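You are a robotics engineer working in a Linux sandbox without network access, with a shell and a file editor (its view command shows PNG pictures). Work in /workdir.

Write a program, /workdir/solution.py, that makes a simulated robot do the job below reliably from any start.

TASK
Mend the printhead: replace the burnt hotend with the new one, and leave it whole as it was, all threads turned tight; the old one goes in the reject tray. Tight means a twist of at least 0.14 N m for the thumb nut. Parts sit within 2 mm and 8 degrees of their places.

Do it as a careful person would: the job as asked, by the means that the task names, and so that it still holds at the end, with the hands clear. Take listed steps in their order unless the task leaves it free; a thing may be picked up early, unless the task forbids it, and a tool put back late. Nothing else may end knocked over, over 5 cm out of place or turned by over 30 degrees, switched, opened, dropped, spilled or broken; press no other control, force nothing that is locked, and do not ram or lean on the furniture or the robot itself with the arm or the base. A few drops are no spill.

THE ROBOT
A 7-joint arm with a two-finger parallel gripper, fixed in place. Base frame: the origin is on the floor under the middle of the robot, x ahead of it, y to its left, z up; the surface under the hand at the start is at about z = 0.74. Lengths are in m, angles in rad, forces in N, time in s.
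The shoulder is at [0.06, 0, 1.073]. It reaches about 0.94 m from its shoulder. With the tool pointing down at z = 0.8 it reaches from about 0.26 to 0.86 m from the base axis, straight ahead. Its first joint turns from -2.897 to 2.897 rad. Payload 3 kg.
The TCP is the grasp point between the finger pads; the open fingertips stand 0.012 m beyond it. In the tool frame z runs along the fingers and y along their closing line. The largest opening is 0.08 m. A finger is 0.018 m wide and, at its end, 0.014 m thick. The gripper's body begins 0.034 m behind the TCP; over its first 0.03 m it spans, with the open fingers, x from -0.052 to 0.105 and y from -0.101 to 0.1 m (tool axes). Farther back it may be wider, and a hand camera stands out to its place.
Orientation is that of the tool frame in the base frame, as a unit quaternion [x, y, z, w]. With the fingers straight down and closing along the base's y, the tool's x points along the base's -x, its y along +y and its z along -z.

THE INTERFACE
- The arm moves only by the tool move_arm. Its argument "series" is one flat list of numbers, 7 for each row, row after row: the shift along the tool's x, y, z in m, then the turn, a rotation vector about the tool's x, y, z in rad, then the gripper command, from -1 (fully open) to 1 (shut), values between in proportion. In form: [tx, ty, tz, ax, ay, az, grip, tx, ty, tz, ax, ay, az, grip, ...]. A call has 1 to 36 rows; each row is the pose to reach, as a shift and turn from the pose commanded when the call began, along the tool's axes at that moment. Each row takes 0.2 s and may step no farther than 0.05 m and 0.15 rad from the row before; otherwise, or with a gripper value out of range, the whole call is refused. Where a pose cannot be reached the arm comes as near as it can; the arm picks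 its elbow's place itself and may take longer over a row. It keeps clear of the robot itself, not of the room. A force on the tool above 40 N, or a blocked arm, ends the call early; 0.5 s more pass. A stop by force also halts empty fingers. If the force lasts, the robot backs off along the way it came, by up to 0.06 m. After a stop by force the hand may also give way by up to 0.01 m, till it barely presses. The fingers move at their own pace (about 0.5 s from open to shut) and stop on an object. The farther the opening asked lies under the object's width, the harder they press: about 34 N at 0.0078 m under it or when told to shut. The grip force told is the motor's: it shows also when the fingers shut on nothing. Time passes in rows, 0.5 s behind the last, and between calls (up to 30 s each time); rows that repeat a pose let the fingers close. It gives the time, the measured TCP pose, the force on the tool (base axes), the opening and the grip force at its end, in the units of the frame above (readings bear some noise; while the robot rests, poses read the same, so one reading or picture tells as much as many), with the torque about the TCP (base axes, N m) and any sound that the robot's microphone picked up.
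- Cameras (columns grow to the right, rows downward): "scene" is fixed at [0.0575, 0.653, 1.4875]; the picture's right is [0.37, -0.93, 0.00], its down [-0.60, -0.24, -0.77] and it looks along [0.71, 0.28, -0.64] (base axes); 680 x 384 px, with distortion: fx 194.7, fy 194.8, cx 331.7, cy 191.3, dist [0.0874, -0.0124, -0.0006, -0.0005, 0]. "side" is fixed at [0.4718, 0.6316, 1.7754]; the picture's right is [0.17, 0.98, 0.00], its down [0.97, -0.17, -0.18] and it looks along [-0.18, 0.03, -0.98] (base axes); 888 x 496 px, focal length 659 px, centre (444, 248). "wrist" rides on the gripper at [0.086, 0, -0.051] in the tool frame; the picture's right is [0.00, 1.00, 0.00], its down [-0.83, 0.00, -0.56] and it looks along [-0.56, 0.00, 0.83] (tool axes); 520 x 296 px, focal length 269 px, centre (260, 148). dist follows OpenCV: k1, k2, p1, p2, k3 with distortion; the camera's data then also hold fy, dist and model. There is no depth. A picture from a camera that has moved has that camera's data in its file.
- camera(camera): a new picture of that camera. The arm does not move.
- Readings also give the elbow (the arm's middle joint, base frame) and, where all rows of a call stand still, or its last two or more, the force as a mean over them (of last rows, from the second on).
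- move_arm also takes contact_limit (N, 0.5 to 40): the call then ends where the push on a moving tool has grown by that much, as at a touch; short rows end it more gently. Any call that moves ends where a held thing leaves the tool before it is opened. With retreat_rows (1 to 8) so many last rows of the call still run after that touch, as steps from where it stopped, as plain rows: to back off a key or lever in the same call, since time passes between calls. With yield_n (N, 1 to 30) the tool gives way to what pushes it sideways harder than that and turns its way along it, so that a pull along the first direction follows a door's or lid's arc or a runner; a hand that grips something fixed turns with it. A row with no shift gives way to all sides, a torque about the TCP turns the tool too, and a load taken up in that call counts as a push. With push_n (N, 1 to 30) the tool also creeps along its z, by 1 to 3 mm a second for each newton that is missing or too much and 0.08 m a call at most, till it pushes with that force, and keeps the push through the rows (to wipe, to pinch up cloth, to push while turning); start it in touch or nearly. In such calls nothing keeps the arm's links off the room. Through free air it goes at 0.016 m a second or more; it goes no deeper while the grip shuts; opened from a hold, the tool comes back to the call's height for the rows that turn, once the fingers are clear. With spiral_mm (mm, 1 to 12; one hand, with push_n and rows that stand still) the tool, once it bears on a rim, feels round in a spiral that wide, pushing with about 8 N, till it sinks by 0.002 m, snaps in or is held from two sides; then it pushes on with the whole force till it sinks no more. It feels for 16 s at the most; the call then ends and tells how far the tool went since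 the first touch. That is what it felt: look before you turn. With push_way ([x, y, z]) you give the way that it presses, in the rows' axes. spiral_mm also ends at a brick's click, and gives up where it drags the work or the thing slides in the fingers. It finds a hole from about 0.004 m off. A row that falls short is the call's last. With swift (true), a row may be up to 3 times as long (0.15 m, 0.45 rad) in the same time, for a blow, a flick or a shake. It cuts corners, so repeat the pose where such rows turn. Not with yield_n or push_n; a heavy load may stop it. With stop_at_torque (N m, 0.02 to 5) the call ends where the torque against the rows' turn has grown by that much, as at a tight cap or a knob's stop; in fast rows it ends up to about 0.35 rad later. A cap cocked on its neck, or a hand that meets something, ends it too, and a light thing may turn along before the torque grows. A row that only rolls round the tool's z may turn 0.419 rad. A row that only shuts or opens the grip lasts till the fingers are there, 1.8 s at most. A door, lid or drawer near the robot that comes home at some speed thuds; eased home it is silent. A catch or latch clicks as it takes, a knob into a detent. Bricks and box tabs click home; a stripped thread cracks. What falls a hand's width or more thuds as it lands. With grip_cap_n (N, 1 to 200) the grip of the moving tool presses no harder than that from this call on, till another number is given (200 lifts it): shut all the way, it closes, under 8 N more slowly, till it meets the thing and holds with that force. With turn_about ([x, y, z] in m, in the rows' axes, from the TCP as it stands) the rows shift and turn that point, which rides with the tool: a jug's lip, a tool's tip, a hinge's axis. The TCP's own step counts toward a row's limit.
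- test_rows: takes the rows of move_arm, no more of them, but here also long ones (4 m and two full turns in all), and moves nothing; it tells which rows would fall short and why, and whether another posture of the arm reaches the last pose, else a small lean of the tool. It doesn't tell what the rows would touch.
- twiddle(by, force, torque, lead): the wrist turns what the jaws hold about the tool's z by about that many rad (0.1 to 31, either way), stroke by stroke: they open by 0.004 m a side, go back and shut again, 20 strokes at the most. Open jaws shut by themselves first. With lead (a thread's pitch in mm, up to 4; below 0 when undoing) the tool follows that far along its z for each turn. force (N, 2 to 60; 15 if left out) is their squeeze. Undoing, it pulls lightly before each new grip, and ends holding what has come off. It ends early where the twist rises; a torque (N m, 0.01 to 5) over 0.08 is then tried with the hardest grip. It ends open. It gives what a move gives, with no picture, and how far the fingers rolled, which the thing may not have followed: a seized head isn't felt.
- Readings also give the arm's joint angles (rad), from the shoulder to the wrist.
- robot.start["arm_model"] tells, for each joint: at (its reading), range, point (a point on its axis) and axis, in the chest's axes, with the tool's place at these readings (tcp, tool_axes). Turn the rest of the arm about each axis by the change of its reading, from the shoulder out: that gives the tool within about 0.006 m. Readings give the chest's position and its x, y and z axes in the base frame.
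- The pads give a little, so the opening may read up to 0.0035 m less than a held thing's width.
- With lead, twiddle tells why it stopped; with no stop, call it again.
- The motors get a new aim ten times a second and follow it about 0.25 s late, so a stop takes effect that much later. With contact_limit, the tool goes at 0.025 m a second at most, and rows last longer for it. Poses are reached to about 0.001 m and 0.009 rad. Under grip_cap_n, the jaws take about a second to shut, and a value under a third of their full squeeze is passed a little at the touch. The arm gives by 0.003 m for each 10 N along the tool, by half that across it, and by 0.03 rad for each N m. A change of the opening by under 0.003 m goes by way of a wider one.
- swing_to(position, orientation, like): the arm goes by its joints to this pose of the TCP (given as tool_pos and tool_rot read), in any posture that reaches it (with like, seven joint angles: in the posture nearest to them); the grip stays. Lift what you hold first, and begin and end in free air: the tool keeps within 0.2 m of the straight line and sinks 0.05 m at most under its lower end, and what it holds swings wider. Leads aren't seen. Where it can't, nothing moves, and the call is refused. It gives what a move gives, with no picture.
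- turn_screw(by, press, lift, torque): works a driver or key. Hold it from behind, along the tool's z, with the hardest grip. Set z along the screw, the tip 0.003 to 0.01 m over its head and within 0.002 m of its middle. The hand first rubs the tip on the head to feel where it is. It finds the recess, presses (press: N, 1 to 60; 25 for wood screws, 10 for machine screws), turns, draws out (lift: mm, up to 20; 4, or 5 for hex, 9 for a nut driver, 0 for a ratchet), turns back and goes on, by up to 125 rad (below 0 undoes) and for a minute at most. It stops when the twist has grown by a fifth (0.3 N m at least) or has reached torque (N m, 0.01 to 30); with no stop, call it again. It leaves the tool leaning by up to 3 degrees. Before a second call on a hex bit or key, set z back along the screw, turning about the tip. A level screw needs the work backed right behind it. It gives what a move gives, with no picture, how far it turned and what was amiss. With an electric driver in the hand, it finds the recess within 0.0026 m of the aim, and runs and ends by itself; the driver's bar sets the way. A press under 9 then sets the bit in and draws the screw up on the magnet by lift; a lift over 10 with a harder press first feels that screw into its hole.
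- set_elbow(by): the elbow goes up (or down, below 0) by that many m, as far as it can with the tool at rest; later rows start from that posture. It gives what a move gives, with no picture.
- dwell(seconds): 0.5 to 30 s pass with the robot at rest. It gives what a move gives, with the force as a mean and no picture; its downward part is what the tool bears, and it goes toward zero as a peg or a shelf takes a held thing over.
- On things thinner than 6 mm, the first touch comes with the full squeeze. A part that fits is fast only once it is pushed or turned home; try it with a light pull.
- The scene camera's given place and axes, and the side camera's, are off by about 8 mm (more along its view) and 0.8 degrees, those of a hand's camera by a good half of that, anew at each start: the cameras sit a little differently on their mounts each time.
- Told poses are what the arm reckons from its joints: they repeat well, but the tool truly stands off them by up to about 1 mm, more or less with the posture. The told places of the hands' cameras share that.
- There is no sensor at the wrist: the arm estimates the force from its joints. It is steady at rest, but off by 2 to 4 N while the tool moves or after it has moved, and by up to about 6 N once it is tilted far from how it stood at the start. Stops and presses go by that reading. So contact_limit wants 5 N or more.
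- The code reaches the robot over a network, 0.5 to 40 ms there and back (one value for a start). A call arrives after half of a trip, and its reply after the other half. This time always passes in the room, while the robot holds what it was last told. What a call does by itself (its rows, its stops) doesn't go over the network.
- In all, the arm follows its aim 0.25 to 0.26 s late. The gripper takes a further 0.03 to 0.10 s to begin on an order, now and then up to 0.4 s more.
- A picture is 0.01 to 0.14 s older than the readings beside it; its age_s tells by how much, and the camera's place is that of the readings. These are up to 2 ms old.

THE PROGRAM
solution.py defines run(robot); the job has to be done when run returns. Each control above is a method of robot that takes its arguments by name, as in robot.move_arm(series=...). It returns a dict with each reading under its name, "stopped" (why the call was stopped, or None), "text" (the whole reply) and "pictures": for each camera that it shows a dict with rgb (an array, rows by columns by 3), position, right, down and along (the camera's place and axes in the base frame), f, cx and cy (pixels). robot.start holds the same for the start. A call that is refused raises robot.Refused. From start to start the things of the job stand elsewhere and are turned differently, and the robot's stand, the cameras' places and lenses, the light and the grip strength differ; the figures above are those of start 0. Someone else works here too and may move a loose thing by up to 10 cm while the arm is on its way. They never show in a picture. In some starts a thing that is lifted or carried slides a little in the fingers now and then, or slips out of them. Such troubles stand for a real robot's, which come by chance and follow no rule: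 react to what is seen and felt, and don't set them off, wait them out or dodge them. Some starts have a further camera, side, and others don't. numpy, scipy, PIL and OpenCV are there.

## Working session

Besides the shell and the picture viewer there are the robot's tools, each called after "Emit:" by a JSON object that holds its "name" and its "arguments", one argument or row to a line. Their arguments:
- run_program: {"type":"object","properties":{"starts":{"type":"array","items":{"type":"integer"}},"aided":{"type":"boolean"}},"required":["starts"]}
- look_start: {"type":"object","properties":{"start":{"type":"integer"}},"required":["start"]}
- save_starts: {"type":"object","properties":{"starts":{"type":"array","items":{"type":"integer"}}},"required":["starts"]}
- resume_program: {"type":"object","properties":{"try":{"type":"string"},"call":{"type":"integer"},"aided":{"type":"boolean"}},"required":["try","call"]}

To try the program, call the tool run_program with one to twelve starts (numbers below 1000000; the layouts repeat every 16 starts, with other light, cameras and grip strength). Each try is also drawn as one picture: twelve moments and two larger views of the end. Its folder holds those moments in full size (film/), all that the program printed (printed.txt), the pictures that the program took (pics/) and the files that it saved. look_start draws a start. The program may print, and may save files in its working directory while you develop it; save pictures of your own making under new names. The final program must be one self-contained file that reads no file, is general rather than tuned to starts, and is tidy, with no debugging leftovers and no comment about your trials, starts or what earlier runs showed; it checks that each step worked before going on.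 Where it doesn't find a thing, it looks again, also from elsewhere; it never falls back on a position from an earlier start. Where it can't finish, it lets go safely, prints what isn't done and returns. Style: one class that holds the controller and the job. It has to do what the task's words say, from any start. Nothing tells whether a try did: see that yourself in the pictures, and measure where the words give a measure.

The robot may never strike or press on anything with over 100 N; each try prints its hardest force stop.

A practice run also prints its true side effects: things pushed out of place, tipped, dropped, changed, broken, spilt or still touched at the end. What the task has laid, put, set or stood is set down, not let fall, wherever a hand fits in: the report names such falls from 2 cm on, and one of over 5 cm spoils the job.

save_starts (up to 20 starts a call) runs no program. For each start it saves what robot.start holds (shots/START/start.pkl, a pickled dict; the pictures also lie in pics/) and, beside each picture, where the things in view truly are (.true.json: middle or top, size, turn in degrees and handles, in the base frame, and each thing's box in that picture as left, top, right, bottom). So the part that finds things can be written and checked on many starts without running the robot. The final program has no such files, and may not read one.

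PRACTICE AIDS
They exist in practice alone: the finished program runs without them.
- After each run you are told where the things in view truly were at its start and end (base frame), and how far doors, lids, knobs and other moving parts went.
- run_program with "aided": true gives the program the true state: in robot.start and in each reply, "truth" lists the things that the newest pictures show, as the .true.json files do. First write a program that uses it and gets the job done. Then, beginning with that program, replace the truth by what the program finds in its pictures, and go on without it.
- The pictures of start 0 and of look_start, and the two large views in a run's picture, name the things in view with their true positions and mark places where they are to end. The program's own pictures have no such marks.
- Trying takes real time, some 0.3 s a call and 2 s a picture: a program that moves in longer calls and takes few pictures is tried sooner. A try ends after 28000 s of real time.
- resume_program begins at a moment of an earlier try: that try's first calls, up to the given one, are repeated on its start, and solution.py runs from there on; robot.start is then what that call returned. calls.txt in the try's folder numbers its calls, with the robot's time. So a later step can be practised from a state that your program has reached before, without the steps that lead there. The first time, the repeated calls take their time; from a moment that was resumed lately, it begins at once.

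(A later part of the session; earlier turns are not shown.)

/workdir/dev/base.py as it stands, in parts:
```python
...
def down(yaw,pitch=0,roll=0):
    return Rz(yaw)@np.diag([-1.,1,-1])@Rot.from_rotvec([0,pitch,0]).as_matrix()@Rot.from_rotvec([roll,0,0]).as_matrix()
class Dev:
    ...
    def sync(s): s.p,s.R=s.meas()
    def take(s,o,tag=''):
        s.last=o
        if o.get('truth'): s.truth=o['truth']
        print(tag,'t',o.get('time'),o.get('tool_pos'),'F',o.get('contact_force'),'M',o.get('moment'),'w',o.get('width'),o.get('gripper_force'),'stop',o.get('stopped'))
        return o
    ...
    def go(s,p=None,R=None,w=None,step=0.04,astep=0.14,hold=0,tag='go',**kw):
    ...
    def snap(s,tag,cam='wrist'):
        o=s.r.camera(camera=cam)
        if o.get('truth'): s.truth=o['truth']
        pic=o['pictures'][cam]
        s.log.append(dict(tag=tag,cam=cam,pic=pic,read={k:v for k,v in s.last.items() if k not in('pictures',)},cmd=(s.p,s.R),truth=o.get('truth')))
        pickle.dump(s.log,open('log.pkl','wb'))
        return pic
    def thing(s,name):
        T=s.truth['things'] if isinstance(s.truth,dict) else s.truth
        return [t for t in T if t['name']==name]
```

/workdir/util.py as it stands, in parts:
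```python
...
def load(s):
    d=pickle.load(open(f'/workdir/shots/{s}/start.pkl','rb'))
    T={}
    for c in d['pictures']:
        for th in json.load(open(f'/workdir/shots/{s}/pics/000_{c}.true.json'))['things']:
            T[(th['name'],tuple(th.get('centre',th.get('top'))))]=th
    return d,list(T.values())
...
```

```bash
cd /workdir && ls runs/002_start7 runs/002_start7/pics | head -40; head -40 runs/002_start7/printed.txt; cat runs/002_start7/calls.txt | head; cat > mont.py <<'E'
import sys,pickle,cv2,numpy as np
def mont(ims,cols,out='/workdir/pics/a.png'):
    h=max(i.shape[0] for i in ims);w=max(i.shape[1] for i in ims)
    rows=(len(ims)+cols-1)//cols
    M=np.zeros((rows*h,cols*w,3),np.uint8)
    for k,i in enumerate(ims):
        M[k//cols*h:k//cols*h+i.shape[0],k%cols*w:k%cols*w+i.shape[1]]=i
    cv2.imwrite(out,M)
if __name__=='__main__':
    L=pickle.load(open(sys.argv[1]+'/log.pkl','rb'))
    idx=eval(sys.argv[2]); sc=float(sys.argv[3]); cols=int(sys.argv[4])
    crop=eval(sys.argv[5]) if len(sys.argv)>5 else None
    ims=[]
    for i in idx:
        im=L[i]['pic']['rgb'][:,:,::-1]
        if crop: im=im[crop[1]:crop[3],crop[0]:crop[2]]
        im=cv2.resize(im,None,fx=sc,fy=sc,interpolation=cv2.INTER_CUBIC)
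        cv2.putText(im,f"{i} {L[i]['tag']}",(5,20),0,0.6,(0,255,255),2); ims.append(im)
    mont(ims,cols)
E
python3 mont.py runs/002_start7 "[1,2,3,4,5,7]" 2.4 2 "(90,0,430,296)"
```

```text
runs/002_start7:
calls.txt
film
film.png
log.pkl
pics
printed.txt
solution.py

runs/002_start7/pics:
000_scene.json
000_scene.png
000_side.json
000_side.png
000_wrist.json
000_wrist.png
002_wrist.json
002_wrist.png
005_wrist.json
005_wrist.png
007_wrist.json
007_wrist.png
009_wrist.json
009_wrist.png
012_wrist.json
012_wrist.png
014_wrist.json
014_wrist.png
016_wrist.json
016_wrist.png
018_wrist.json
018_wrist.png
021_wrist.json
021_wrist.png
023_wrist.json
023_wrist.png
026_wrist.json
026_wrist.png
028_wrist.json
028_wrist.png
/workdir/runs/002_start7 ['stopped', 'text', 'time', 'tool_pos', 'tool_rot', 'contact_force', 'moment', 'width', 'gripper_force', 'joint angles', 'elbow', 'chest position', 'chest axes', 'truth', 'pictures', 'arm_model']
go t 3.7 [0.659, 0.0101, 0.9999] F [0.2, 0.3, -1.0] M [-0.32, 0.14, 0.01] w 0.08 0.0 stop None
time: 3.7
tool_pos: [0.659, 0.0101, 0.9999]
tool_rot: [0.0, 1.0, 0.0, 0.001]
contact_force: [0.2, 0.3, -1.0]
moment: [-0.32, 0.14, 0.01]
width: 0.08
gripper_force: 0.0
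joint angles: [0.394, 0.241, -0.4, 1.967, 0.115, 0.953, -0.059]
elbow: [0.2099, 0.028, 1.3619]
joints allow a turn about the tool's z of: [2.618, -3.665]
chest position: [-0.0002, -0.0001, 1.0731]
chest axes: [[1.0, 0.0, 0.0], [0.0, 1.0, 0.0], [0.0, 0.0, 1.0]]
['stopped', 'text', 'time', 'tool_pos', 'tool_rot', 'contact_force', 'moment', 'width', 'gripper_force', 'joint angles', 'elbow', "joints allow a turn about the tool's z of", 'chest position', 'chest axes', 'truth', 'pictures'] []
go t 6.2 [0.7347, 0.0097, 0.8537] F [0.0, 1.0, -0.7] M [-0.14, 0.03, 0.07] w 0.08 0.1 stop None
[0.309, 0.682, -0.335, 1.7, 0.291, 0.806, -0.159]
go t 7.7 [0.7663, 0.0097, 0.8437] F [-0.9, 0.5, 0.5] M [-0.07, -0.31, -0.07] w 0.08 0.1 stop None
[0.101, 1.279, -0.271, 0.565, 0.243, 1.77, -0.049]
go t 10.0 [0.7284, 0.013, 0.8488] F [0.2, 1.4, 0.1] M [-0.28, -0.02, 0.13] w 0.08 0.1 stop None
[0.218, 0.623, -0.211, 1.82, 0.201, 0.62, -0.904]
go t 11.9 [0.7256, 0.0141, 0.8475] F [-1.1, 0.2, -0.6] M [-0.09, -0.05, 0.16] w 0.08 0.0 stop None
[0.07, 0.607, -0.051, 1.833, 0.044, 0.609, -1.574]
go t 13.2 [0.7248, -0.0216, 0.8539] F [-0.6, 0.6, -1.0] M [-0.26, -0.01, 0.12] w 0.08 0.1 stop None
[-0.243, 0.625, 0.168, 1.791, 0.403, 0.719, -1.997]
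go t 14.5 [0.7256, 0.0148, 0.8479] F [-0.3, 1.2, -0.3] M [-0.19, 0.08, -0.01] w 0.08 0.0 stop None
[0.084, 0.607, -0.065, 1.833, 0.065, 0.611, -1.59]
go t 16.5 [0.7223, 0.0134, 0.8479] F [0.3, 0.2, -0.7] M [-0.2, -0.01, -0.11] w 0.08 0.0 stop None
[-0.059, 0.599, 0.084, 1.852, -0.089, 0.597, -2.224]
go t 18.4 [0.7202, 0.0101, 0.8473] F [0.0, 0.6, -0.6] M [-0.07, -0.12, -0.05] w 0.08 0.1 stop None
[-0.208, 0.609, 0.232, 1.854, -0.225, 0.606, -2.979]
go t 21.5 [0.7242, 0.0057, 0.8602] F [-0.5, 0.9, -0.7] M [-0.32, -0.07, 0.01] w 0.08 0.1 stop None
[0.047, 0.578, -0.04, 1.845, 0.035, 0.623, -1.585]
go t 24.6 [0.721, 0.0098, 0.8599] F [0.3, 0.8, -1.3] M [-0.16, 0.02, 0.11] w 0.08 0.2 stop None
[0.333, 0.606, -0.339, 1.845, 0.312, 0.651, -0.18]
go t 26.0 [0.6942, 0.0101, 0.851] F [0.9, 0.1, 0.9] M [-0.11, 0.18, -0.12] w 0.08 0.0 stop None
[0.225, 0.517, -0.136, 2.159, 0.539, 0.03, -0.415]
go t 27.3 [0.7206, 0.0099, 0.8604] F [0.2, 1.2, 0.7] M [-0.28, 0.21, -0.18] w 0.08 0.1 stop None
[0.363, 0.609, -0.372, 1.847, 0.34, 0.653, -0.199]
go t 29.2 [0.729, 0.0068, 0.8484] F [-0.7, 1.3, -0.2] M [-0.34, -0.03, -0.04] w 0.08 0.1 stop None
1 3.7 s move_arm
2 3.7 s camera
3 6.2 s move_arm
4 6.2 s camera
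5 7.7 s move_arm
6 7.7 s camera
7 10.0 s move_arm
8 10.0 s camera
9 11.9 s move_arm
10 11.9 s camera
```

View /workdir/pics/a.png

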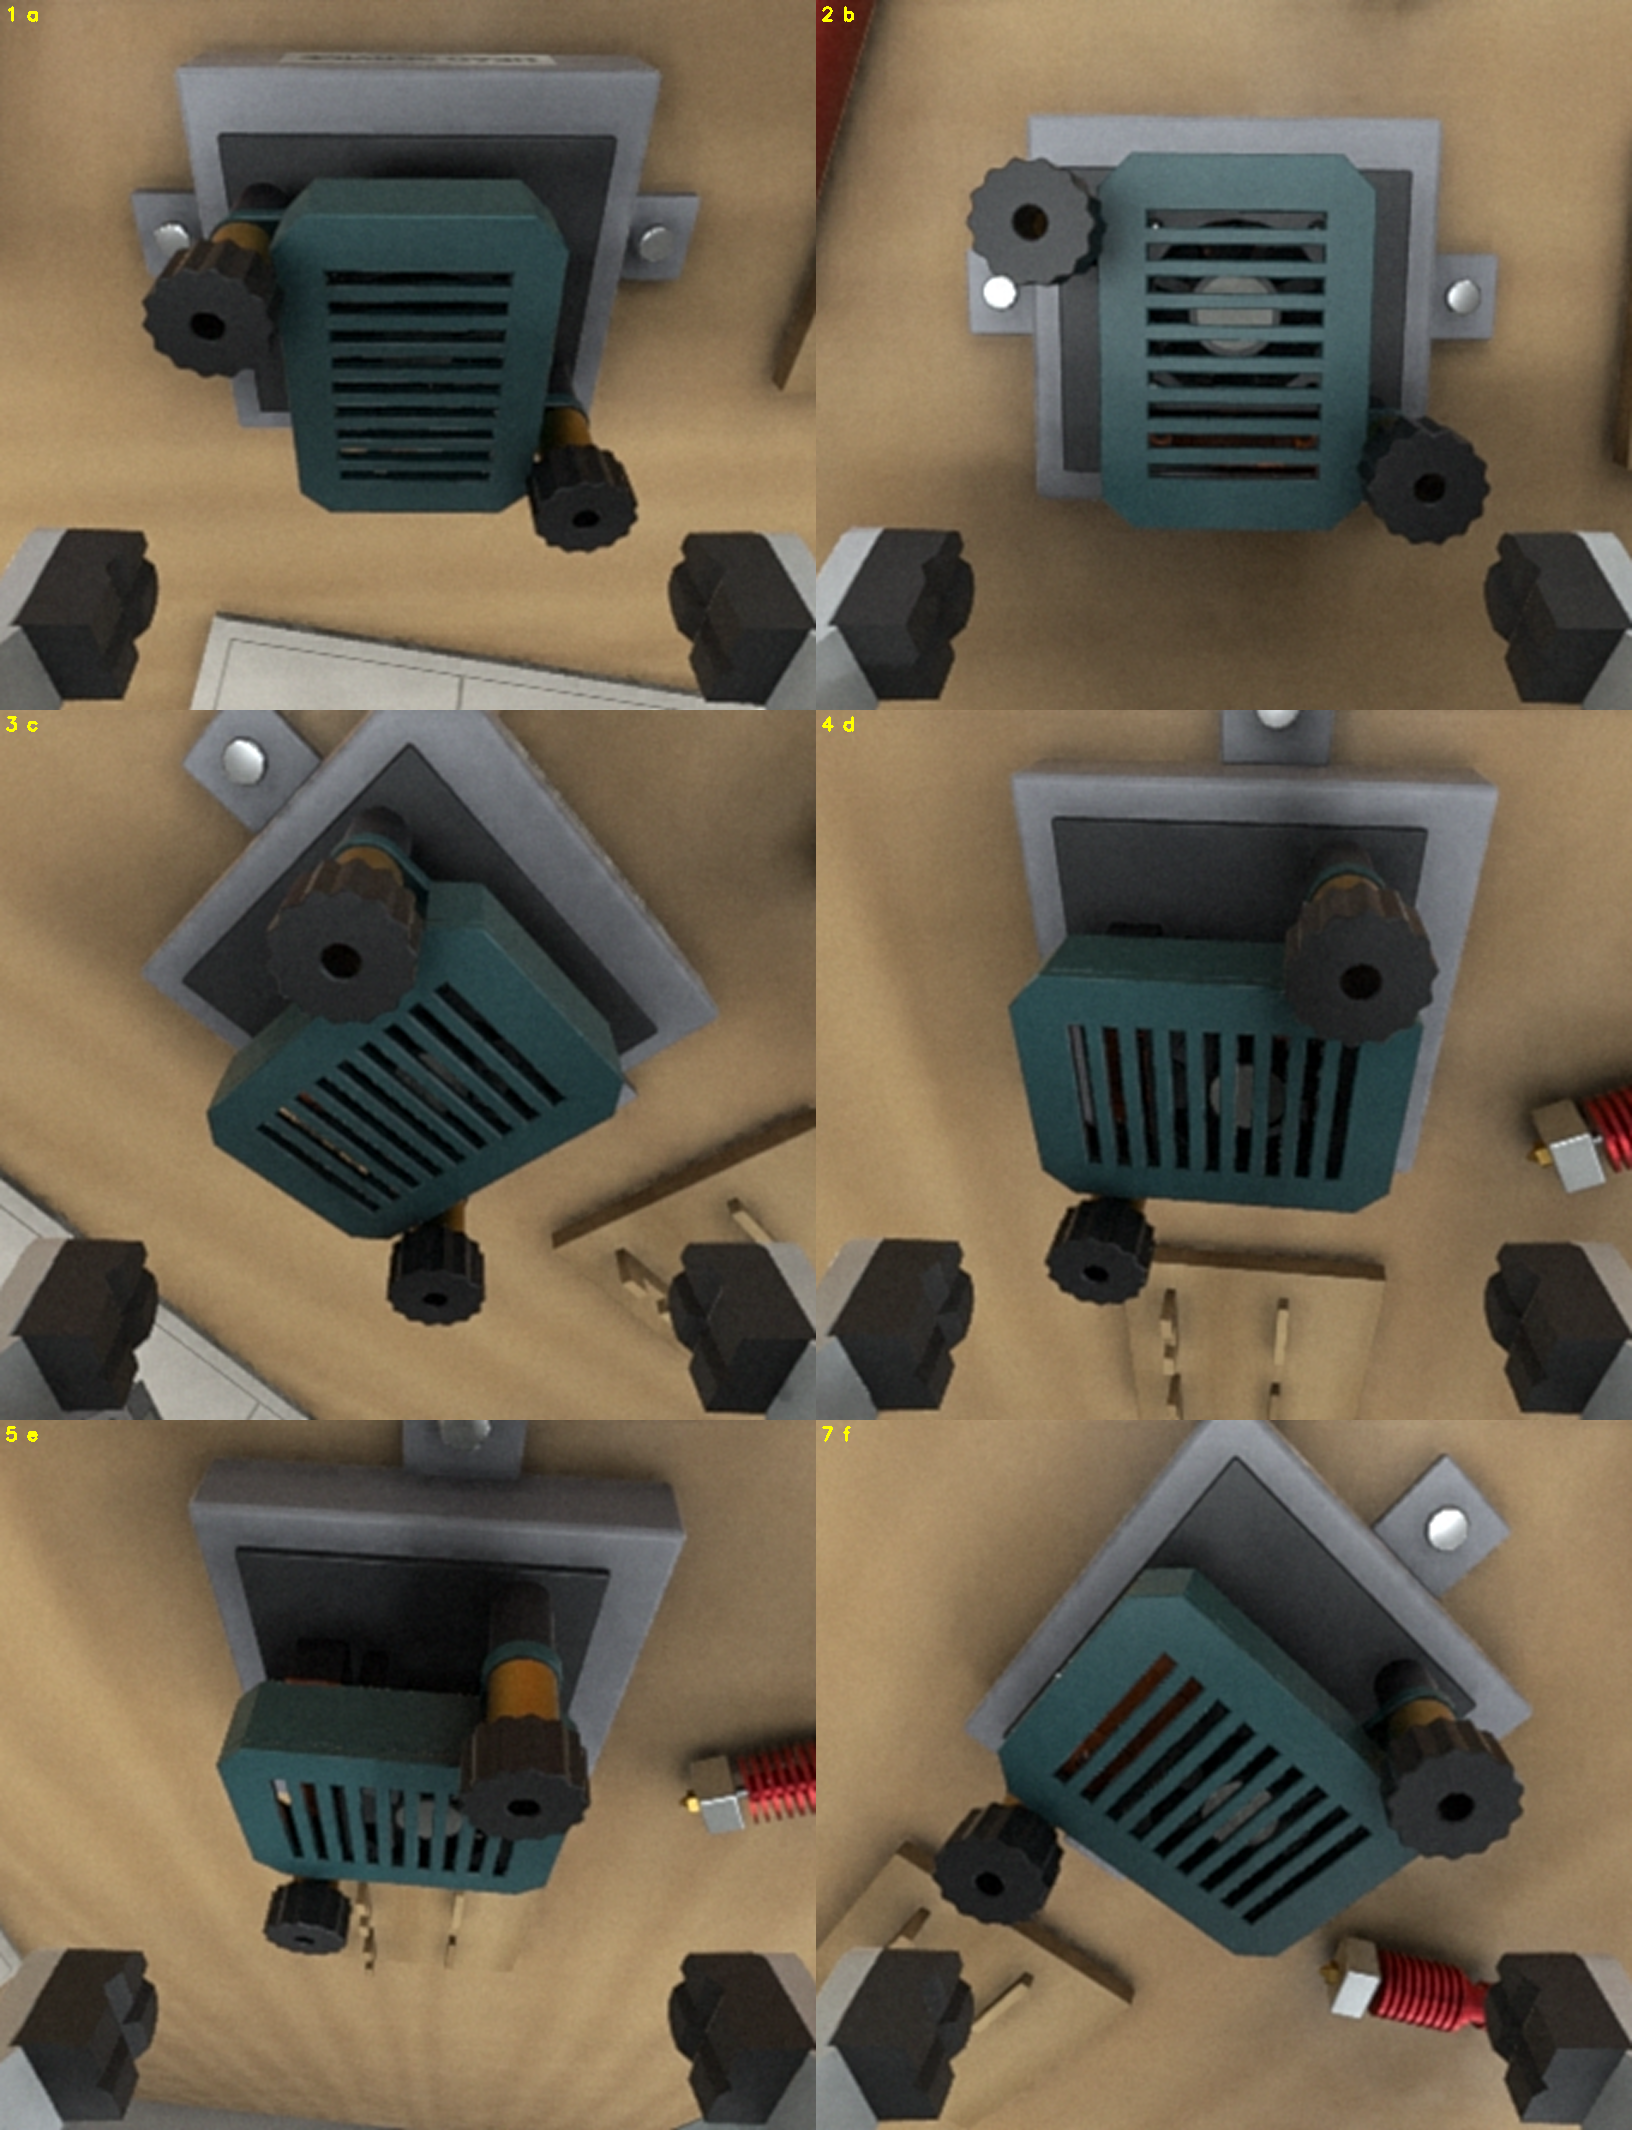

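```bash
cd /workdir && python3 mont.py runs/002_start7 "[16,17,18,19,20,22]" 3.2 2 "(130,60,390,270)"
```

```text
(no output)
```

View /workdir/pics/a.png

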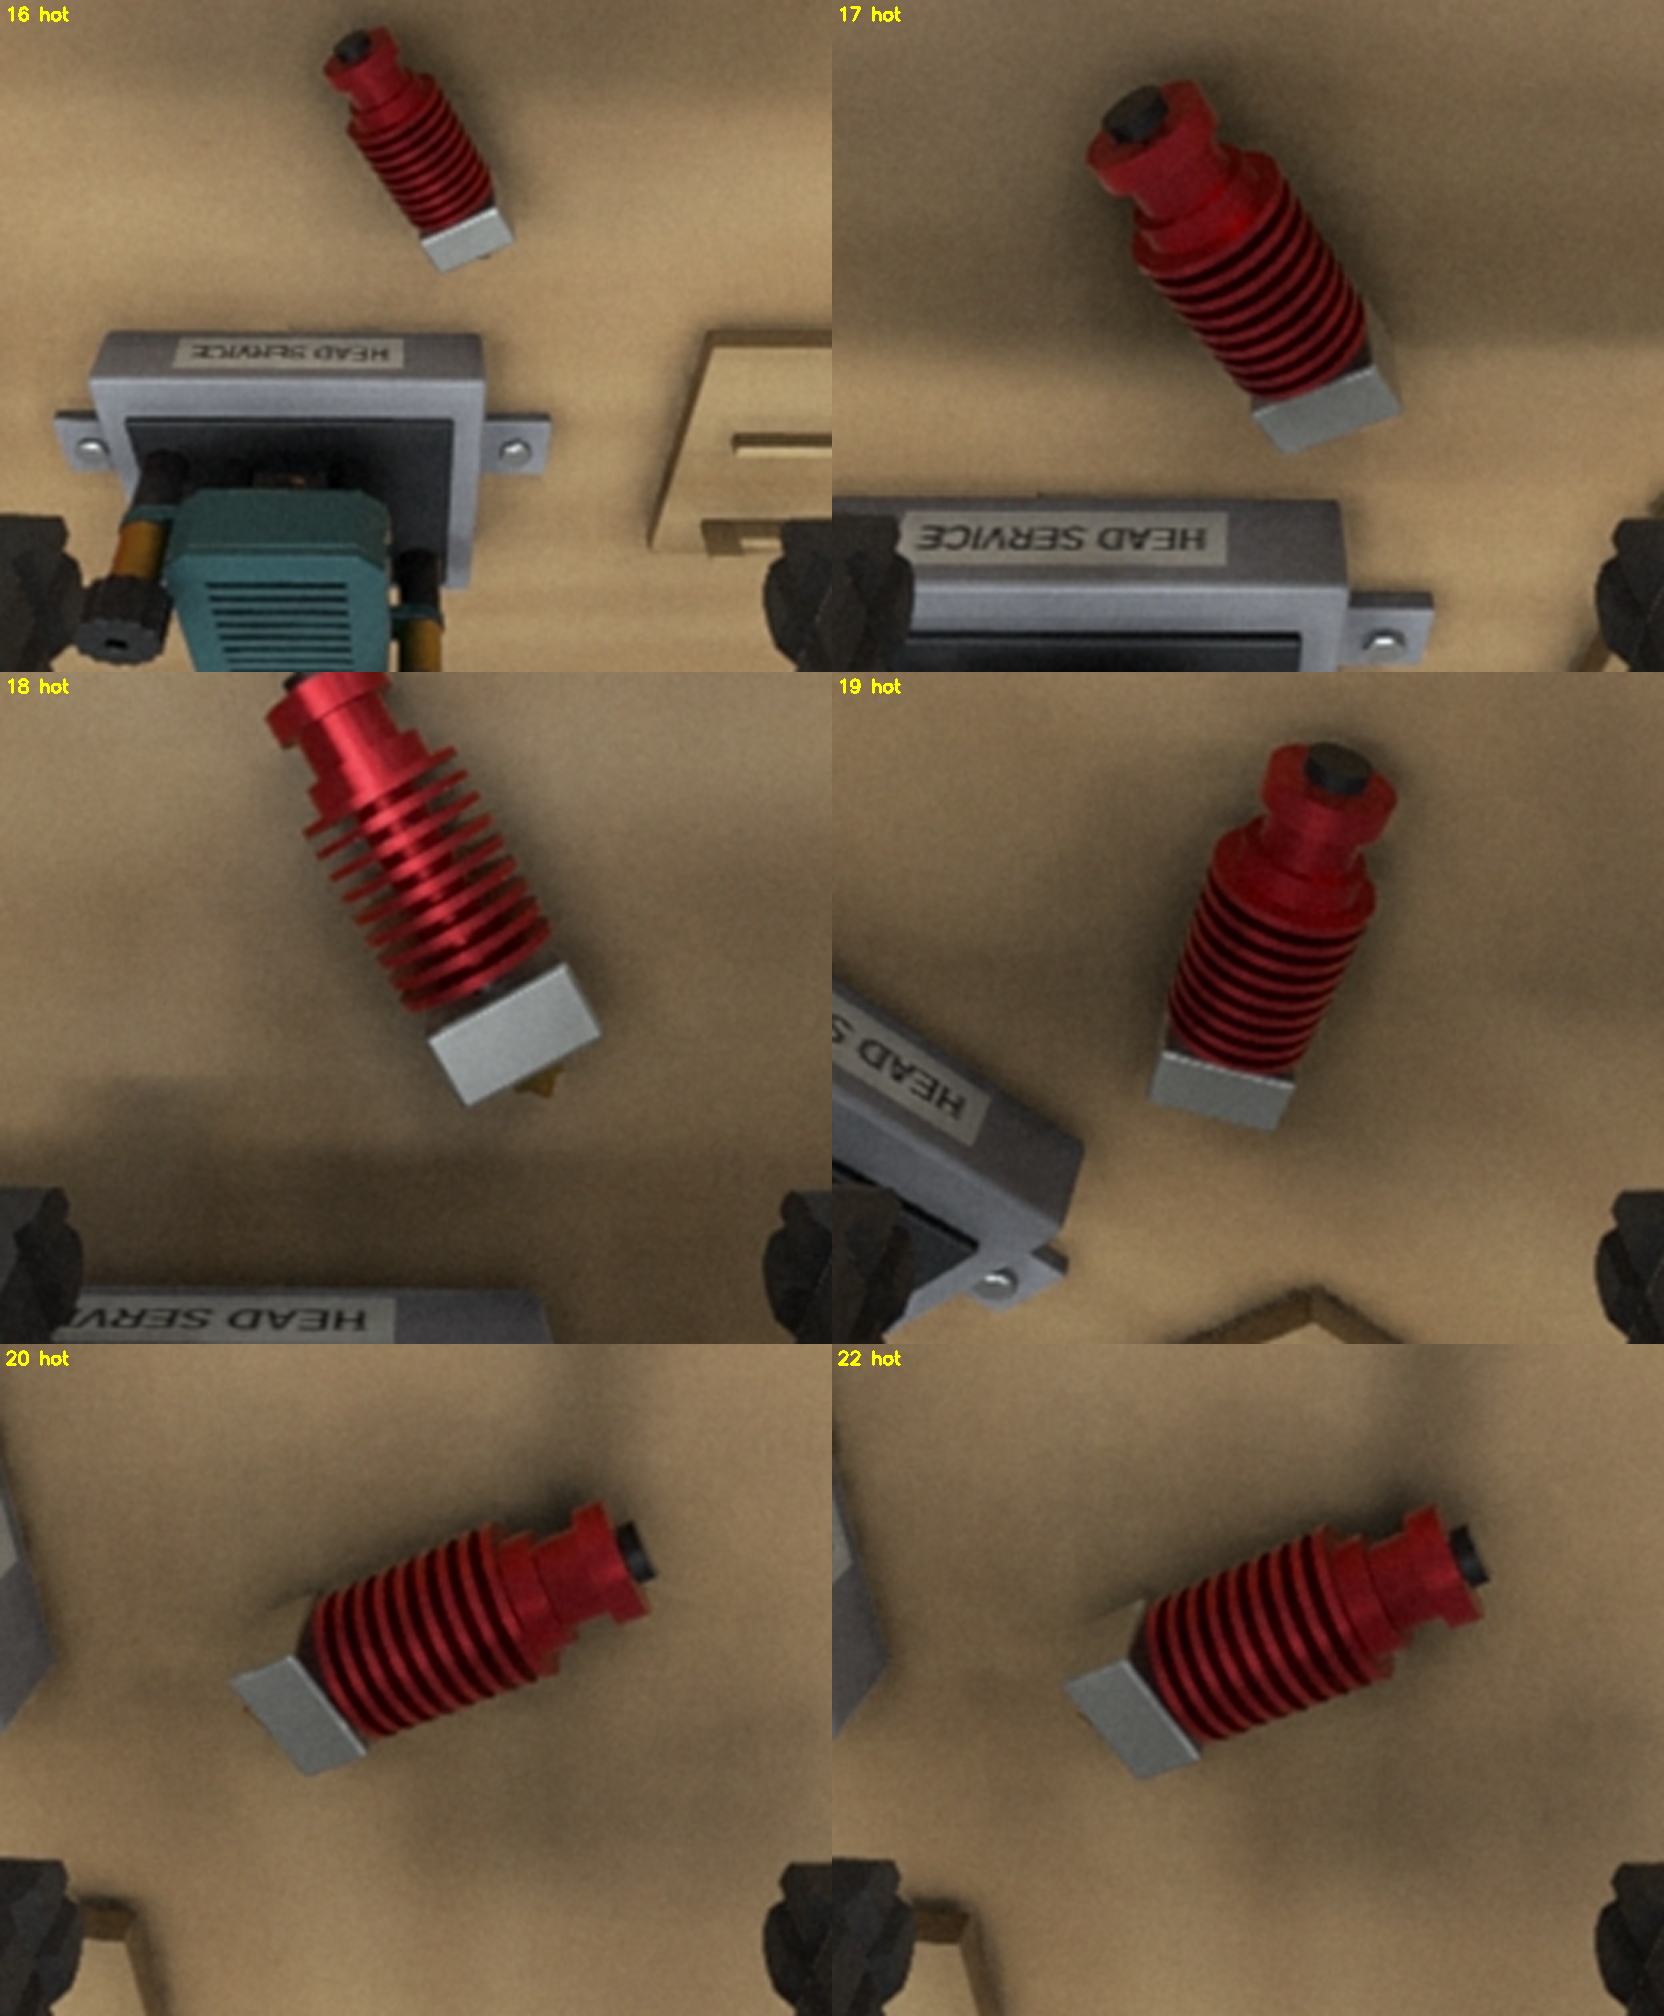

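```bash
cd /workdir && cat > dev/e2.py <<'E'
def run(robot):
    d=Dev(robot)
    c=d.thing('slatted cowl')[0]; yaw=np.radians(c['yaw']); C=np.array(c['centre']); C[2]=0.78
    psi=yaw+np.pi/2
    d.go([C[0]*0.9,C[1]*0.9,1.0],down(psi))
    n=np.array(d.thing('thumb nut')[1]['centre'])
    d.go([n[0],n[1],0.84],w=0.04,hold=1); d.snap('above')
    d.go([n[0],n[1],0.815],hold=1,contact_limit=8); d.snap('at')
    for k in range(4):
        o=d.take(robot.twiddle(by=-6.3,lead=-1.0,torque=0.5),'tw'); print(o['text']); d.sync()
        d.snap('tw'); print(d.thing('thumb nut'))
        if o['gripper_force']>5: break
E
cat dev/base.py dev/e2.py > solution.py
```

```text
(no output)
```

Emit:
{"name": "run_program", "arguments": {
  "starts": [7],
  "aided": true
}}

```text
start 7: the program ran to its end; ended at 127 s after 13 calls; force stops 0; side effects: none; picture: runs/003_start7/film.png
truly, at the start (base frame, m): new hotend middle [0.619, 0.045, 0.751], turned 120.0 degrees; hotend clamp middle [0.754, 0.01, 0.783], turned -90.0 degrees; cooling fan middle [0.726, 0.01, 0.792], turned -90.0 degrees; slatted cowl middle [0.733, 0.01, 0.791], turned -90.0 degrees; thumb nut middle [0.756, 0.045, 0.8], turned -90.0 degrees; thumb nut middle [0.71, -0.025, 0.8], turned -90.0 degrees; burnt hotend middle [0.732, 0.01, 0.776], turned -90.0 degrees; head tray top [0.667, -0.138, 0.744], turned -21.0 degrees; levelling knob middle [0.315, 0.362, 0.747], turned 0.0 degrees; levelling knob middle [0.315, 0.442, 0.747], turned 0.0 degrees; rail wheel middle [0.37, 0.518, 0.745], turned 0.0 degrees; levelling knob middle [0.23, 0.362, 0.747], turned 0.0 degrees; rail wheel middle [0.315, 0.518, 0.745], turned 0.0 degrees; levelling knob middle [0.23, 0.442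, 0.747], turned 0.0 degrees; rail wheel middle [0.26, 0.518, 0.745], turned 0.0 degrees; tall bed spacer middle [0.358, 0.58, 0.749], turned 0.0 degrees
truly, at the end (base frame, m): new hotend middle [0.619, 0.045, 0.751], turned 120.0 degrees; hotend clamp middle [0.754, 0.01, 0.783], turned -90.0 degrees; cooling fan middle [0.726, 0.01, 0.792], turned -90.0 degrees; slatted cowl middle [0.733, 0.01, 0.791], turned -90.0 degrees; thumb nut middle [0.756, 0.045, 0.8], turned -90.0 degrees; thumb nut middle [0.71, -0.025, 0.804], turned -93.0 degrees; burnt hotend middle [0.732, 0.01, 0.776], turned -90.0 degrees; head tray top [0.667, -0.138, 0.744], turned -21.0 degrees; reject tray middle [0.667, -0.138, 0.752], turned -21.0 degrees; hotend rest middle [0.725, 0.18, 0.752], turned -90.0 degrees; planet gear middle [0.72, -0.285, 0.747], turned -56.0 degrees; planet gear middle [0.735, -0.36, 0.747], turned -73.0 degrees; printhead leaflet middle [1.044, 0.105, 0.873], turned -106.0 degrees; ring gear middle [0.86, -0.365, 0.747], turned -90.0 degrees; planet gear middle [0.72, -0.435, 0.747], turned -90.0 degrees
3.5 [0.7102, -0.0245, 0.8166] F [-0.5, 0.9, 0.1] M [-0.25, 0.02, -0.12] w 0.0343 0.0 stop None
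time: 63.5
tool_pos: [0.7102, -0.0245, 0.8166]
tool_rot: [1.0, 0.026, -0.003, 0.003]
contact_force: [-0.5, 0.9, 0.1]
mean force: [-0.62, 0.85, 0.05]
moment: [-0.25, 0.02, -0.12]
width: 0.0343
gripper_force: 0.0
joint angles: [-0.466, 0.731, 0.468, 1.785, -0.471, 0.744, -2.939]
elbow: [0.314, -0.0861, 1.2591]
chest position: [-0.0002, -0.0001, 1.0731]
chest axes: [[1.0, 0.0, 0.0], [0.0, 1.0, 0.0], [0.0, 0.0, 1.0]]
fingers rolled: -6.301
strokes: 3
[{'name': 'thumb nut', 'centre': [0.756, 0.045, 0.8], 'size': [0.022, 0.022, 0.029], 'yaw': -90.0, 'tilt': 0, 'foot_top_z': [0.786, 0.815]}, {'name': 'thumb nut', 'centre': [0.71, -0.025, 0.802], 'size': [0.022, 0.022, 0.029], 'yaw': -89.0, 'tilt': 0, 'foot_top_z': [0.788, 0.817]}]
tw t 95.4 [0.7096, -0.0245, 0.8186] F [-0.9, 2.2, 0.1] M [-0.27, -0.17, 0.04] w 0.0341 0.1 stop None
time: 95.4
tool_pos: [0.7096, -0.0245, 0.8186]
tool_rot: [0.999, 0.043, 0.0, 0.007]
contact_force: [-0.9, 2.2, 0.1]
mean force: [-0.79, 2.26, 0.1]
moment: [-0.27, -0.17, 0.04]
width: 0.0341
gripper_force: 0.1
joint angles: [-0.508, 0.738, 0.513, 1.791, -0.529, 0.75, -2.936]
elbow: [0.3119, -0.0942, 1.2579]
chest position: [-0.0002, -0.0001, 1.0731]
chest axes: [[1.0, 0.0, 0.0], [0.0, 1.0, 0.0], [0.0, 0.0, 1.0]]
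fingers rolled: -6.301
strokes: 3
[{'name': 'thumb nut', 'centre': [0.756, 0.045, 0.8], 'size': [0.022, 0.022, 0.029], 'yaw': -90.0, 'tilt': 0, 'foot_top_z': [0.786, 0.815]}, {'name': 'thumb nut', 'centre': [0.71, -0.025, 0.803], 'size': [0.022, 0.022, 0.029], 'yaw': -90.0, 'tilt': 0, 'foot_top_z': [0.788, 0.817]}]
tw t 127.0 [0.7096, -0.0245, 0.8192] F [-0.6, 0.7, 0.4] M [-0.24, -0.01, -0.02] w 0.0338 0.1 stop None
time: 127.0
tool_pos: [0.7096, -0.0245, 0.8192]
tool_rot: [0.998, 0.061, 0.003, 0.01]
contact_force: [-0.6, 0.7, 0.4]
mean force: [-0.84, 0.68, 0.32]
moment: [-0.24, -0.01, -0.02]
width: 0.0338
gripper_force: 0.1
joint angles: [-0.529, 0.744, 0.539, 1.794, -0.565, 0.752, -2.948]
elbow: [0.311, -0.0981, 1.258]
chest position: [-0.0002, -0.0001, 1.0731]
chest axes: [[1.0, 0.0, 0.0], [0.0, 1.0, 0.0], [0.0, 0.0, 1.0]]
fingers rolled: -6.301
strokes: 3
[{'name': 'thumb nut', 'centre': [0.756, 0.045, 0.8], 'size': [0.022, 0.022, 0.029], 'yaw': -90.0, 'tilt': 0, 'foot_top_z': [0.786, 0.815]}, {'name': 'thumb nut', 'centre': [0.71, -0.025, 0.804], 'size': [0.022, 0.022, 0.029], 'yaw': -93.0, 'tilt': 0, 'foot_top_z': [0.789, 0.818]}]
```

```bash
cd /workdir && cat > dev/e2.py <<'E'
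def run(robot):
    d=Dev(robot)
    c=d.thing('slatted cowl')[0]; yaw=np.radians(c['yaw']); C=np.array(c['centre']); C[2]=0.78
    psi=yaw+np.pi/2
    d.go([C[0]*0.9,C[1]*0.9,1.0],down(psi))
    def look(tag,X,dpsi,pitch,dist):
        R=down(psi+dpsi,pitch)
        cam=np.array([0.086,0,-0.051]); al=np.array([-0.56,0,0.83])
        p=X-R@(cam+al*dist)
        d.go(p,R,hold=1); d.snap(tag)
    N=[np.array(t['centre']) for t in d.thing('thumb nut')]
    for i,n in enumerate(N):
        d.go([n[0],n[1],0.86],down(psi),w=0.04,hold=1); d.snap('above')
        d.go([n[0],n[1],0.815],hold=1,contact_limit=8); d.snap('at')
        for k in range(4):
            o=d.take(robot.twiddle(by=-30,lead=-0.9,torque=0.5),'tw'); print(o['text']); d.sync()
            d.snap('tw'); print(d.thing('thumb nut'))
            if o['gripper_force']>5: break
        d.g=1.
        d.go([n[0],n[1],d.p[2]+0.03],hold=1,step=0.01,grip_cap_n=15); d.snap('lifted'); print(d.thing('thumb nut'))
        P=[C[0]-0.12,C[1]-0.04-0.0*i+0.17*i]
        d.go([P[0],P[1],0.86],down(psi),hold=1); d.snap('lifted');print(d.thing('thumb nut'))
        d.go([P[0],P[1],0.78],hold=1)
        d.go([P[0],P[1],0.76],hold=1,contact_limit=5,step=0.002);print(d.thing('thumb nut'))
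        d.go(w=0.04,hold=3); d.snap('put')
        d.go([P[0],P[1],0.86],hold=1); d.snap('put');print(d.thing('thumb nut'))
E
cat dev/base.py dev/e2.py > solution.py
```

```text
(no output)
```

Emit:
{"name": "run_program", "arguments": {
  "starts": [7],
  "aided": true
}}

```text
start 7: the program ran to its end; ended at 201 s after 37 calls; force stops 2, the hardest at 40 N; side effects: none; picture: runs/004_start7/film.png
truly, at the start (base frame, m): new hotend middle [0.619, 0.045, 0.751], turned 120.0 degrees; hotend clamp middle [0.754, 0.01, 0.783], turned -90.0 degrees; cooling fan middle [0.726, 0.01, 0.792], turned -90.0 degrees; slatted cowl middle [0.733, 0.01, 0.791], turned -90.0 degrees; thumb nut middle [0.756, 0.045, 0.8], turned -90.0 degrees; thumb nut middle [0.71, -0.025, 0.8], turned -90.0 degrees; burnt hotend middle [0.732, 0.01, 0.776], turned -90.0 degrees; head tray top [0.667, -0.138, 0.744], turned -21.0 degrees; levelling knob middle [0.315, 0.362, 0.747], turned 0.0 degrees; levelling knob middle [0.315, 0.442, 0.747], turned 0.0 degrees; rail wheel middle [0.37, 0.518, 0.745], turned 0.0 degrees; levelling knob middle [0.23, 0.362, 0.747], turned 0.0 degrees; rail wheel middle [0.315, 0.518, 0.745], turned 0.0 degrees; levelling knob middle [0.23, 0.442, 0.747], turned 0.0 degrees; rail wheel middle [0.26, 0.518, 0.745], turned 0.0 degrees; tall bed spacer middle [0.358, 0.58, 0.749], turned 0.0 degrees
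truly, at the end (base frame, m): new hotend middle [0.619, 0.045, 0.751], turned 120.0 degrees; hotend clamp middle [0.754, 0.01, 0.783], turned -90.0 degrees; cooling fan middle [0.726, 0.01, 0.792], turned -90.0 degrees; slatted cowl middle [0.733, 0.01, 0.791], turned -90.0 degrees; thumb nut middle [0.725, 0.03, 0.815], turned -37.0 degrees; thumb nut middle [0.71, -0.025, 0.8], turned -90.0 degrees; burnt hotend middle [0.732, 0.01, 0.776], turned -90.0 degrees; head tray top [0.667, -0.138, 0.744], turned -21.0 degrees; hotend rest middle [0.725, 0.18, 0.752], turned -90.0 degrees; reject tray middle [0.667, -0.138, 0.752], turned -21.0 degrees; levelling knob middle [0.315, 0.362, 0.747], turned 0.0 degrees; printhead leaflet middle [1.044, 0.105, 0.873], turned -106.0 degrees; levelling knob middle [0.315, 0.442, 0.747], turned 0.0 degrees
tion: [-0.0002, -0.0001, 1.0731]
chest axes: [[1.0, 0.0, 0.0], [0.0, 1.0, 0.0], [0.0, 0.0, 1.0]]
stops so far: 1, the hardest at 40 N
fingers rolled: 0.0
strokes: 0
stopped: the jaws are shut, and hold nothing
[{'name': 'thumb nut', 'centre': [0.725, 0.03, 0.815], 'size': [0.022, 0.022, 0.029], 'yaw': -37.0, 'tilt': 0, 'foot_top_z': [0.801, 0.83]}, {'name': 'thumb nut', 'centre': [0.71, -0.025, 0.8], 'size': [0.022, 0.022, 0.029], 'yaw': -90.0, 'tilt': 0, 'foot_top_z': [0.786, 0.815]}]
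go t 194.5 [0.6344, -0.0285, 0.8193] F [0.1, 0.8, -0.5] M [-0.2, -0.17, -0.03] w 0.0 23.0 stop None
[{'name': 'thumb nut', 'centre': [0.725, 0.03, 0.815], 'size': [0.022, 0.022, 0.029], 'yaw': -37.0, 'tilt': 0, 'foot_top_z': [0.801, 0.83]}, {'name': 'thumb nut', 'centre': [0.71, -0.025, 0.8], 'size': [0.022, 0.022, 0.029], 'yaw': -90.0, 'tilt': 0, 'foot_top_z': [0.786, 0.815]}]
go t 195.2 [0.6343, -0.0286, 0.8193] F [0.0, 0.9, -0.5] M [-0.27, -0.15, -0.15] w 0.0 22.9 stop None
[{'name': 'thumb nut', 'centre': [0.725, 0.03, 0.815], 'size': [0.022, 0.022, 0.029], 'yaw': -37.0, 'tilt': 0, 'foot_top_z': [0.801, 0.83]}, {'name': 'thumb nut', 'centre': [0.71, -0.025, 0.8], 'size': [0.022, 0.022, 0.029], 'yaw': -90.0, 'tilt': 0, 'foot_top_z': [0.786, 0.815]}]
go t 196.2 [0.6348, -0.0283, 0.7767] F [-0.6, 0.6, -1.4] M [-0.35, -0.02, -0.09] w 0.0 0.0 stop stopped in row 3: the force on the tool passed its limit at 40 N (the readings are from after the stop); the commanded pose is now the measured one
go t 197.4 [0.6345, -0.0273, 0.7769] F [-0.2, 0.4, -0.1] M [-0.32, 0.07, 0.03] w 0.0 0.1 stop stopped in row 4: the force on the tool changed by as much as was asked; the commanded pose now lies on the row's line, as far along as the tool got
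[{'name': 'thumb nut', 'centre': [0.725, 0.03, 0.815], 'size': [0.022, 0.022, 0.029], 'yaw': -37.0, 'tilt': 0, 'foot_top_z': [0.801, 0.83]}, {'name': 'thumb nut', 'centre': [0.71, -0.025, 0.8], 'size': [0.022, 0.022, 0.029], 'yaw': -90.0, 'tilt': 0, 'foot_top_z': [0.786, 0.815]}]
go t 199.0 [0.6344, -0.0274, 0.777] F [0.1, 1.2, -0.3] M [-0.09, 0.07, 0.04] w 0.04 0.1 stop None
go t 200.7 [0.6119, 0.1403, 0.8591] F [-1.3, 2.0, 0.0] M [-0.22, 0.04, -0.12] w 0.04 0.0 stop None
[{'name': 'thumb nut', 'centre': [0.725, 0.03, 0.815], 'size': [0.022, 0.022, 0.029], 'yaw': -37.0, 'tilt': 0, 'foot_top_z': [0.801, 0.83]}, {'name': 'thumb nut', 'centre': [0.71, -0.025, 0.8], 'size': [0.022, 0.022, 0.029], 'yaw': -90.0, 'tilt': 0, 'foot_top_z': [0.786, 0.815]}]
```

```bash
cd /workdir && grep -v -E "^(time|tool_|contact|moment|width|gripper|elbow|chest|joint)" runs/004_start7/printed.txt | cut -c1-330; tail -3 runs/004_start7/calls.txt
```

```text
go t 3.1 [0.6598, 0.0086, 1.0002] F [0.1, 0.8, -0.3] M [-0.33, 0.08, 0.05] w 0.08 0.0 stop None
go t 4.8 [0.7552, 0.0447, 0.8594] F [-0.8, 0.7, -1.1] M [-0.11, -0.12, 0.07] w 0.04 0.0 stop None
go t 7.3 [0.7554, 0.0448, 0.815] F [0.1, 1.4, 0.7] M [-0.11, -0.04, -0.1] w 0.04 0.1 stop None
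tw t 72.2 [0.7563, 0.0458, 0.8186] F [-2.1, 1.3, -0.4] M [-0.42, -0.09, 0.06] w 0.0341 0.1 stop None
mean force: [-2.26, 1.42, -0.36]
fingers rolled: -16.232
strokes: 6
[{'name': 'thumb nut', 'centre': [0.756, 0.045, 0.802], 'size': [0.022, 0.022, 0.029], 'yaw': 119.0, 'tilt': 0, 'foot_top_z': [0.788, 0.817]}, {'name': 'thumb nut', 'centre': [0.71, -0.025, 0.8], 'size': [0.022, 0.022, 0.029], 'yaw': -90.0, 'tilt': 0, 'foot_top_z': [0.786, 0.815]}]
tw t 145.3 [0.756, 0.0454, 0.821] F [-0.4, 2.0, -1.5] M [-0.26, -0.13, 0.03] w 0.0339 0.0 stop None
mean force: [-0.25, 1.9, -1.55]
fingers rolled: -15.882
strokes: 6
[{'name': 'thumb nut', 'centre': [0.756, 0.045, 0.804], 'size': [0.022, 0.022, 0.029], 'yaw': -58.0, 'tilt': 0, 'foot_top_z': [0.79, 0.819]}, {'name': 'thumb nut', 'centre': [0.71, -0.025, 0.8], 'size': [0.022, 0.022, 0.029], 'yaw': -90.0, 'tilt': 0, 'foot_top_z': [0.786, 0.815]}]
tw t 176.1 [0.7563, 0.046, 0.8276] F [0.0, 1.2, -0.1] M [-0.28, 0.08, -0.14] w 0.0206 11.8 stop it has come off its thread and is still held
fingers rolled: -6.283
strokes: 3
stopped: it has come off its thread and is still held
[{'name': 'thumb nut', 'centre': [0.756, 0.045, 0.811], 'size': [0.022, 0.022, 0.029], 'yaw': -62.0, 'tilt': 0, 'foot_top_z': [0.796, 0.825]}, {'name': 'thumb nut', 'centre': [0.71, -0.025, 0.8], 'size': [0.022, 0.022, 0.029], 'yaw': -90.0, 'tilt': 0, 'foot_top_z': [0.786, 0.815]}]
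go t 177.6 [0.7553, 0.0444, 0.8572] F [0.4, 0.3, -0.3] M [-0.12, -0.08, -0.04] w 0.0206 11.9 stop None
[{'name': 'thumb nut', 'centre': [0.755, 0.043, 0.84], 'size': [0.022, 0.022, 0.029], 'yaw': -62.0, 'tilt': 0, 'foot_top_z': [0.826, 0.855]}, {'name': 'thumb nut', 'centre': [0.71, -0.025, 0.8], 'size': [0.022, 0.022, 0.029], 'yaw': -90.0, 'tilt': 0, 'foot_top_z': [0.786, 0.815]}]
go t 179.8 [0.729, 0.0309, 0.858] F [-1.4, 0.9, -0.8] M [-0.07, -0.2, 0.1] w 0.0206 12.4 stop None
[{'name': 'thumb nut', 'centre': [0.729, 0.03, 0.841], 'size': [0.022, 0.022, 0.029], 'yaw': -36.0, 'tilt': 0, 'foot_top_z': [0.826, 0.855]}, {'name': 'thumb nut', 'centre': [0.71, -0.025, 0.8], 'size': [0.022, 0.022, 0.029], 'yaw': -90.0, 'tilt': 0, 'foot_top_z': [0.786, 0.815]}]
go t 180.7 [0.7289, 0.0328, 0.8304] F [-0.2, 0.6, 1.6] M [-0.16, 0.04, -0.02] w 0.0207 12.6 stop stopped in row 3: the force on the tool passed its limit at 40 N (the readings are from after the stop); the commanded pose is now the measured one
go t 182.2 [0.7253, 0.0317, 0.83] F [-1.9, 0.7, 2.3] M [0.02, -0.1, 0.16] w 0.0207 13.3 stop stopped in row 5: the force on the tool changed by as much as was asked; the commanded pose now lies on the row's line, as far along as the tool got
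[{'name': 'thumb nut', 'centre': [0.725, 0.031, 0.816], 'size': [0.022, 0.022, 0.029], 'yaw': -37.0, 'tilt': 1, 'foot_top_z': [0.801, 0.83]}, {'name': 'thumb nut', 'centre': [0.71, -0.025, 0.8], 'size': [0.022, 0.022, 0.029], 'yaw': -90.0, 'tilt': 0, 'foot_top_z': [0.786, 0.815]}]
go t 184.5 [0.7264, 0.0308, 0.8285] F [-1.1, 0.8, -0.5] M [-0.19, 0.06, 0.09] w 0.0397 0.1 stop None
go t 186.0 [0.6134, -0.0308, 0.8581] F [0.2, 1.4, -1.5] M [-0.18, 0.16, 0.05] w 0.0397 0.0 stop None
[{'name': 'thumb nut', 'centre': [0.725, 0.03, 0.815], 'size': [0.022, 0.022, 0.029], 'yaw': -37.0, 'tilt': 0, 'foot_top_z': [0.801, 0.83]}, {'name': 'thumb nut', 'centre': [0.71, -0.025, 0.8], 'size': [0.022, 0.022, 0.029], 'yaw': -90.0, 'tilt': 0, 'foot_top_z': [0.786, 0.815]}]
go t 186.7 [0.6166, -0.0316, 0.8585] F [0.4, 1.2, 1.0] M [-0.19, 0.2, -0.08] w 0.0397 0.1 stop None
go t 189.2 [0.6169, -0.0306, 0.8131] F [-0.5, 1.8, -0.9] M [-0.32, 0.09, 0.0] w 0.0397 0.1 stop None
tw t 193.4 [0.6169, -0.0306, 0.8131] F [-0.5, 1.4, -1.1] M [-0.16, 0.1, -0.04] w 0.0 22.6 stop the jaws are shut, and hold nothing
mean force: [-0.43, 1.63, -1.32]
stops so far: 1, the hardest at 40 N
fingers rolled: 0.0
strokes: 0
stopped: the jaws are shut, and hold nothing
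[{'name': 'thumb nut', 'centre': [0.725, 0.03, 0.815], 'size': [0.022, 0.022, 0.029], 'yaw': -37.0, 'tilt': 0, 'foot_top_z': [0.801, 0.83]}, {'name': 'thumb nut', 'centre': [0.71, -0.025, 0.8], 'size': [0.022, 0.022, 0.029], 'yaw': -90.0, 'tilt': 0, 'foot_top_z': [0.786, 0.815]}]
go t 194.5 [0.6344, -0.0285, 0.8193] F [0.1, 0.8, -0.5] M [-0.2, -0.17, -0.03] w 0.0 23.0 stop None
[{'name': 'thumb nut', 'centre': [0.725, 0.03, 0.815], 'size': [0.022, 0.022, 0.029], 'yaw': -37.0, 'tilt': 0, 'foot_top_z': [0.801, 0.83]}, {'name': 'thumb nut', 'centre': [0.71, -0.025, 0.8], 'size': [0.022, 0.022, 0.029], 'yaw': -90.0, 'tilt': 0, 'foot_top_z': [0.786, 0.815]}]
go t 195.2 [0.6343, -0.0286, 0.8193] F [0.0, 0.9, -0.5] M [-0.27, -0.15, -0.15] w 0.0 22.9 stop None
[{'name': 'thumb nut', 'centre': [0.725, 0.03, 0.815], 'size': [0.022, 0.022, 0.029], 'yaw': -37.0, 'tilt': 0, 'foot_top_z': [0.801, 0.83]}, {'name': 'thumb nut', 'centre': [0.71, -0.025, 0.8], 'size': [0.022, 0.022, 0.029], 'yaw': -90.0, 'tilt': 0, 'foot_top_z': [0.786, 0.815]}]
go t 196.2 [0.6348, -0.0283, 0.7767] F [-0.6, 0.6, -1.4] M [-0.35, -0.02, -0.09] w 0.0 0.0 stop stopped in row 3: the force on the tool passed its limit at 40 N (the readings are from after the stop); the commanded pose is now the measured one
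go t 197.4 [0.6345, -0.0273, 0.7769] F [-0.2, 0.4, -0.1] M [-0.32, 0.07, 0.03] w 0.0 0.1 stop stopped in row 4: the force on the tool changed by as much as was asked; the commanded pose now lies on the row's line, as far along as the tool got
[{'name': 'thumb nut', 'centre': [0.725, 0.03, 0.815], 'size': [0.022, 0.022, 0.029], 'yaw': -37.0, 'tilt': 0, 'foot_top_z': [0.801, 0.83]}, {'name': 'thumb nut', 'centre': [0.71, -0.025, 0.8], 'size': [0.022, 0.022, 0.029], 'yaw': -90.0, 'tilt': 0, 'foot_top_z': [0.786, 0.815]}]
go t 199.0 [0.6344, -0.0274, 0.777] F [0.1, 1.2, -0.3] M [-0.09, 0.07, 0.04] w 0.04 0.1 stop None
go t 200.7 [0.6119, 0.1403, 0.8591] F [-1.3, 2.0, 0.0] M [-0.22, 0.04, -0.12] w 0.04 0.0 stop None
[{'name': 'thumb nut', 'centre': [0.725, 0.03, 0.815], 'size': [0.022, 0.022, 0.029], 'yaw': -37.0, 'tilt': 0, 'foot_top_z': [0.801, 0.83]}, {'name': 'thumb nut', 'centre': [0.71, -0.025, 0.8], 'size': [0.022, 0.022, 0.029], 'yaw': -90.0, 'tilt': 0, 'foot_top_z': [0.786, 0.815]}]
35 199.0 s camera
36 200.7 s move_arm
37 200.7 s camera
```

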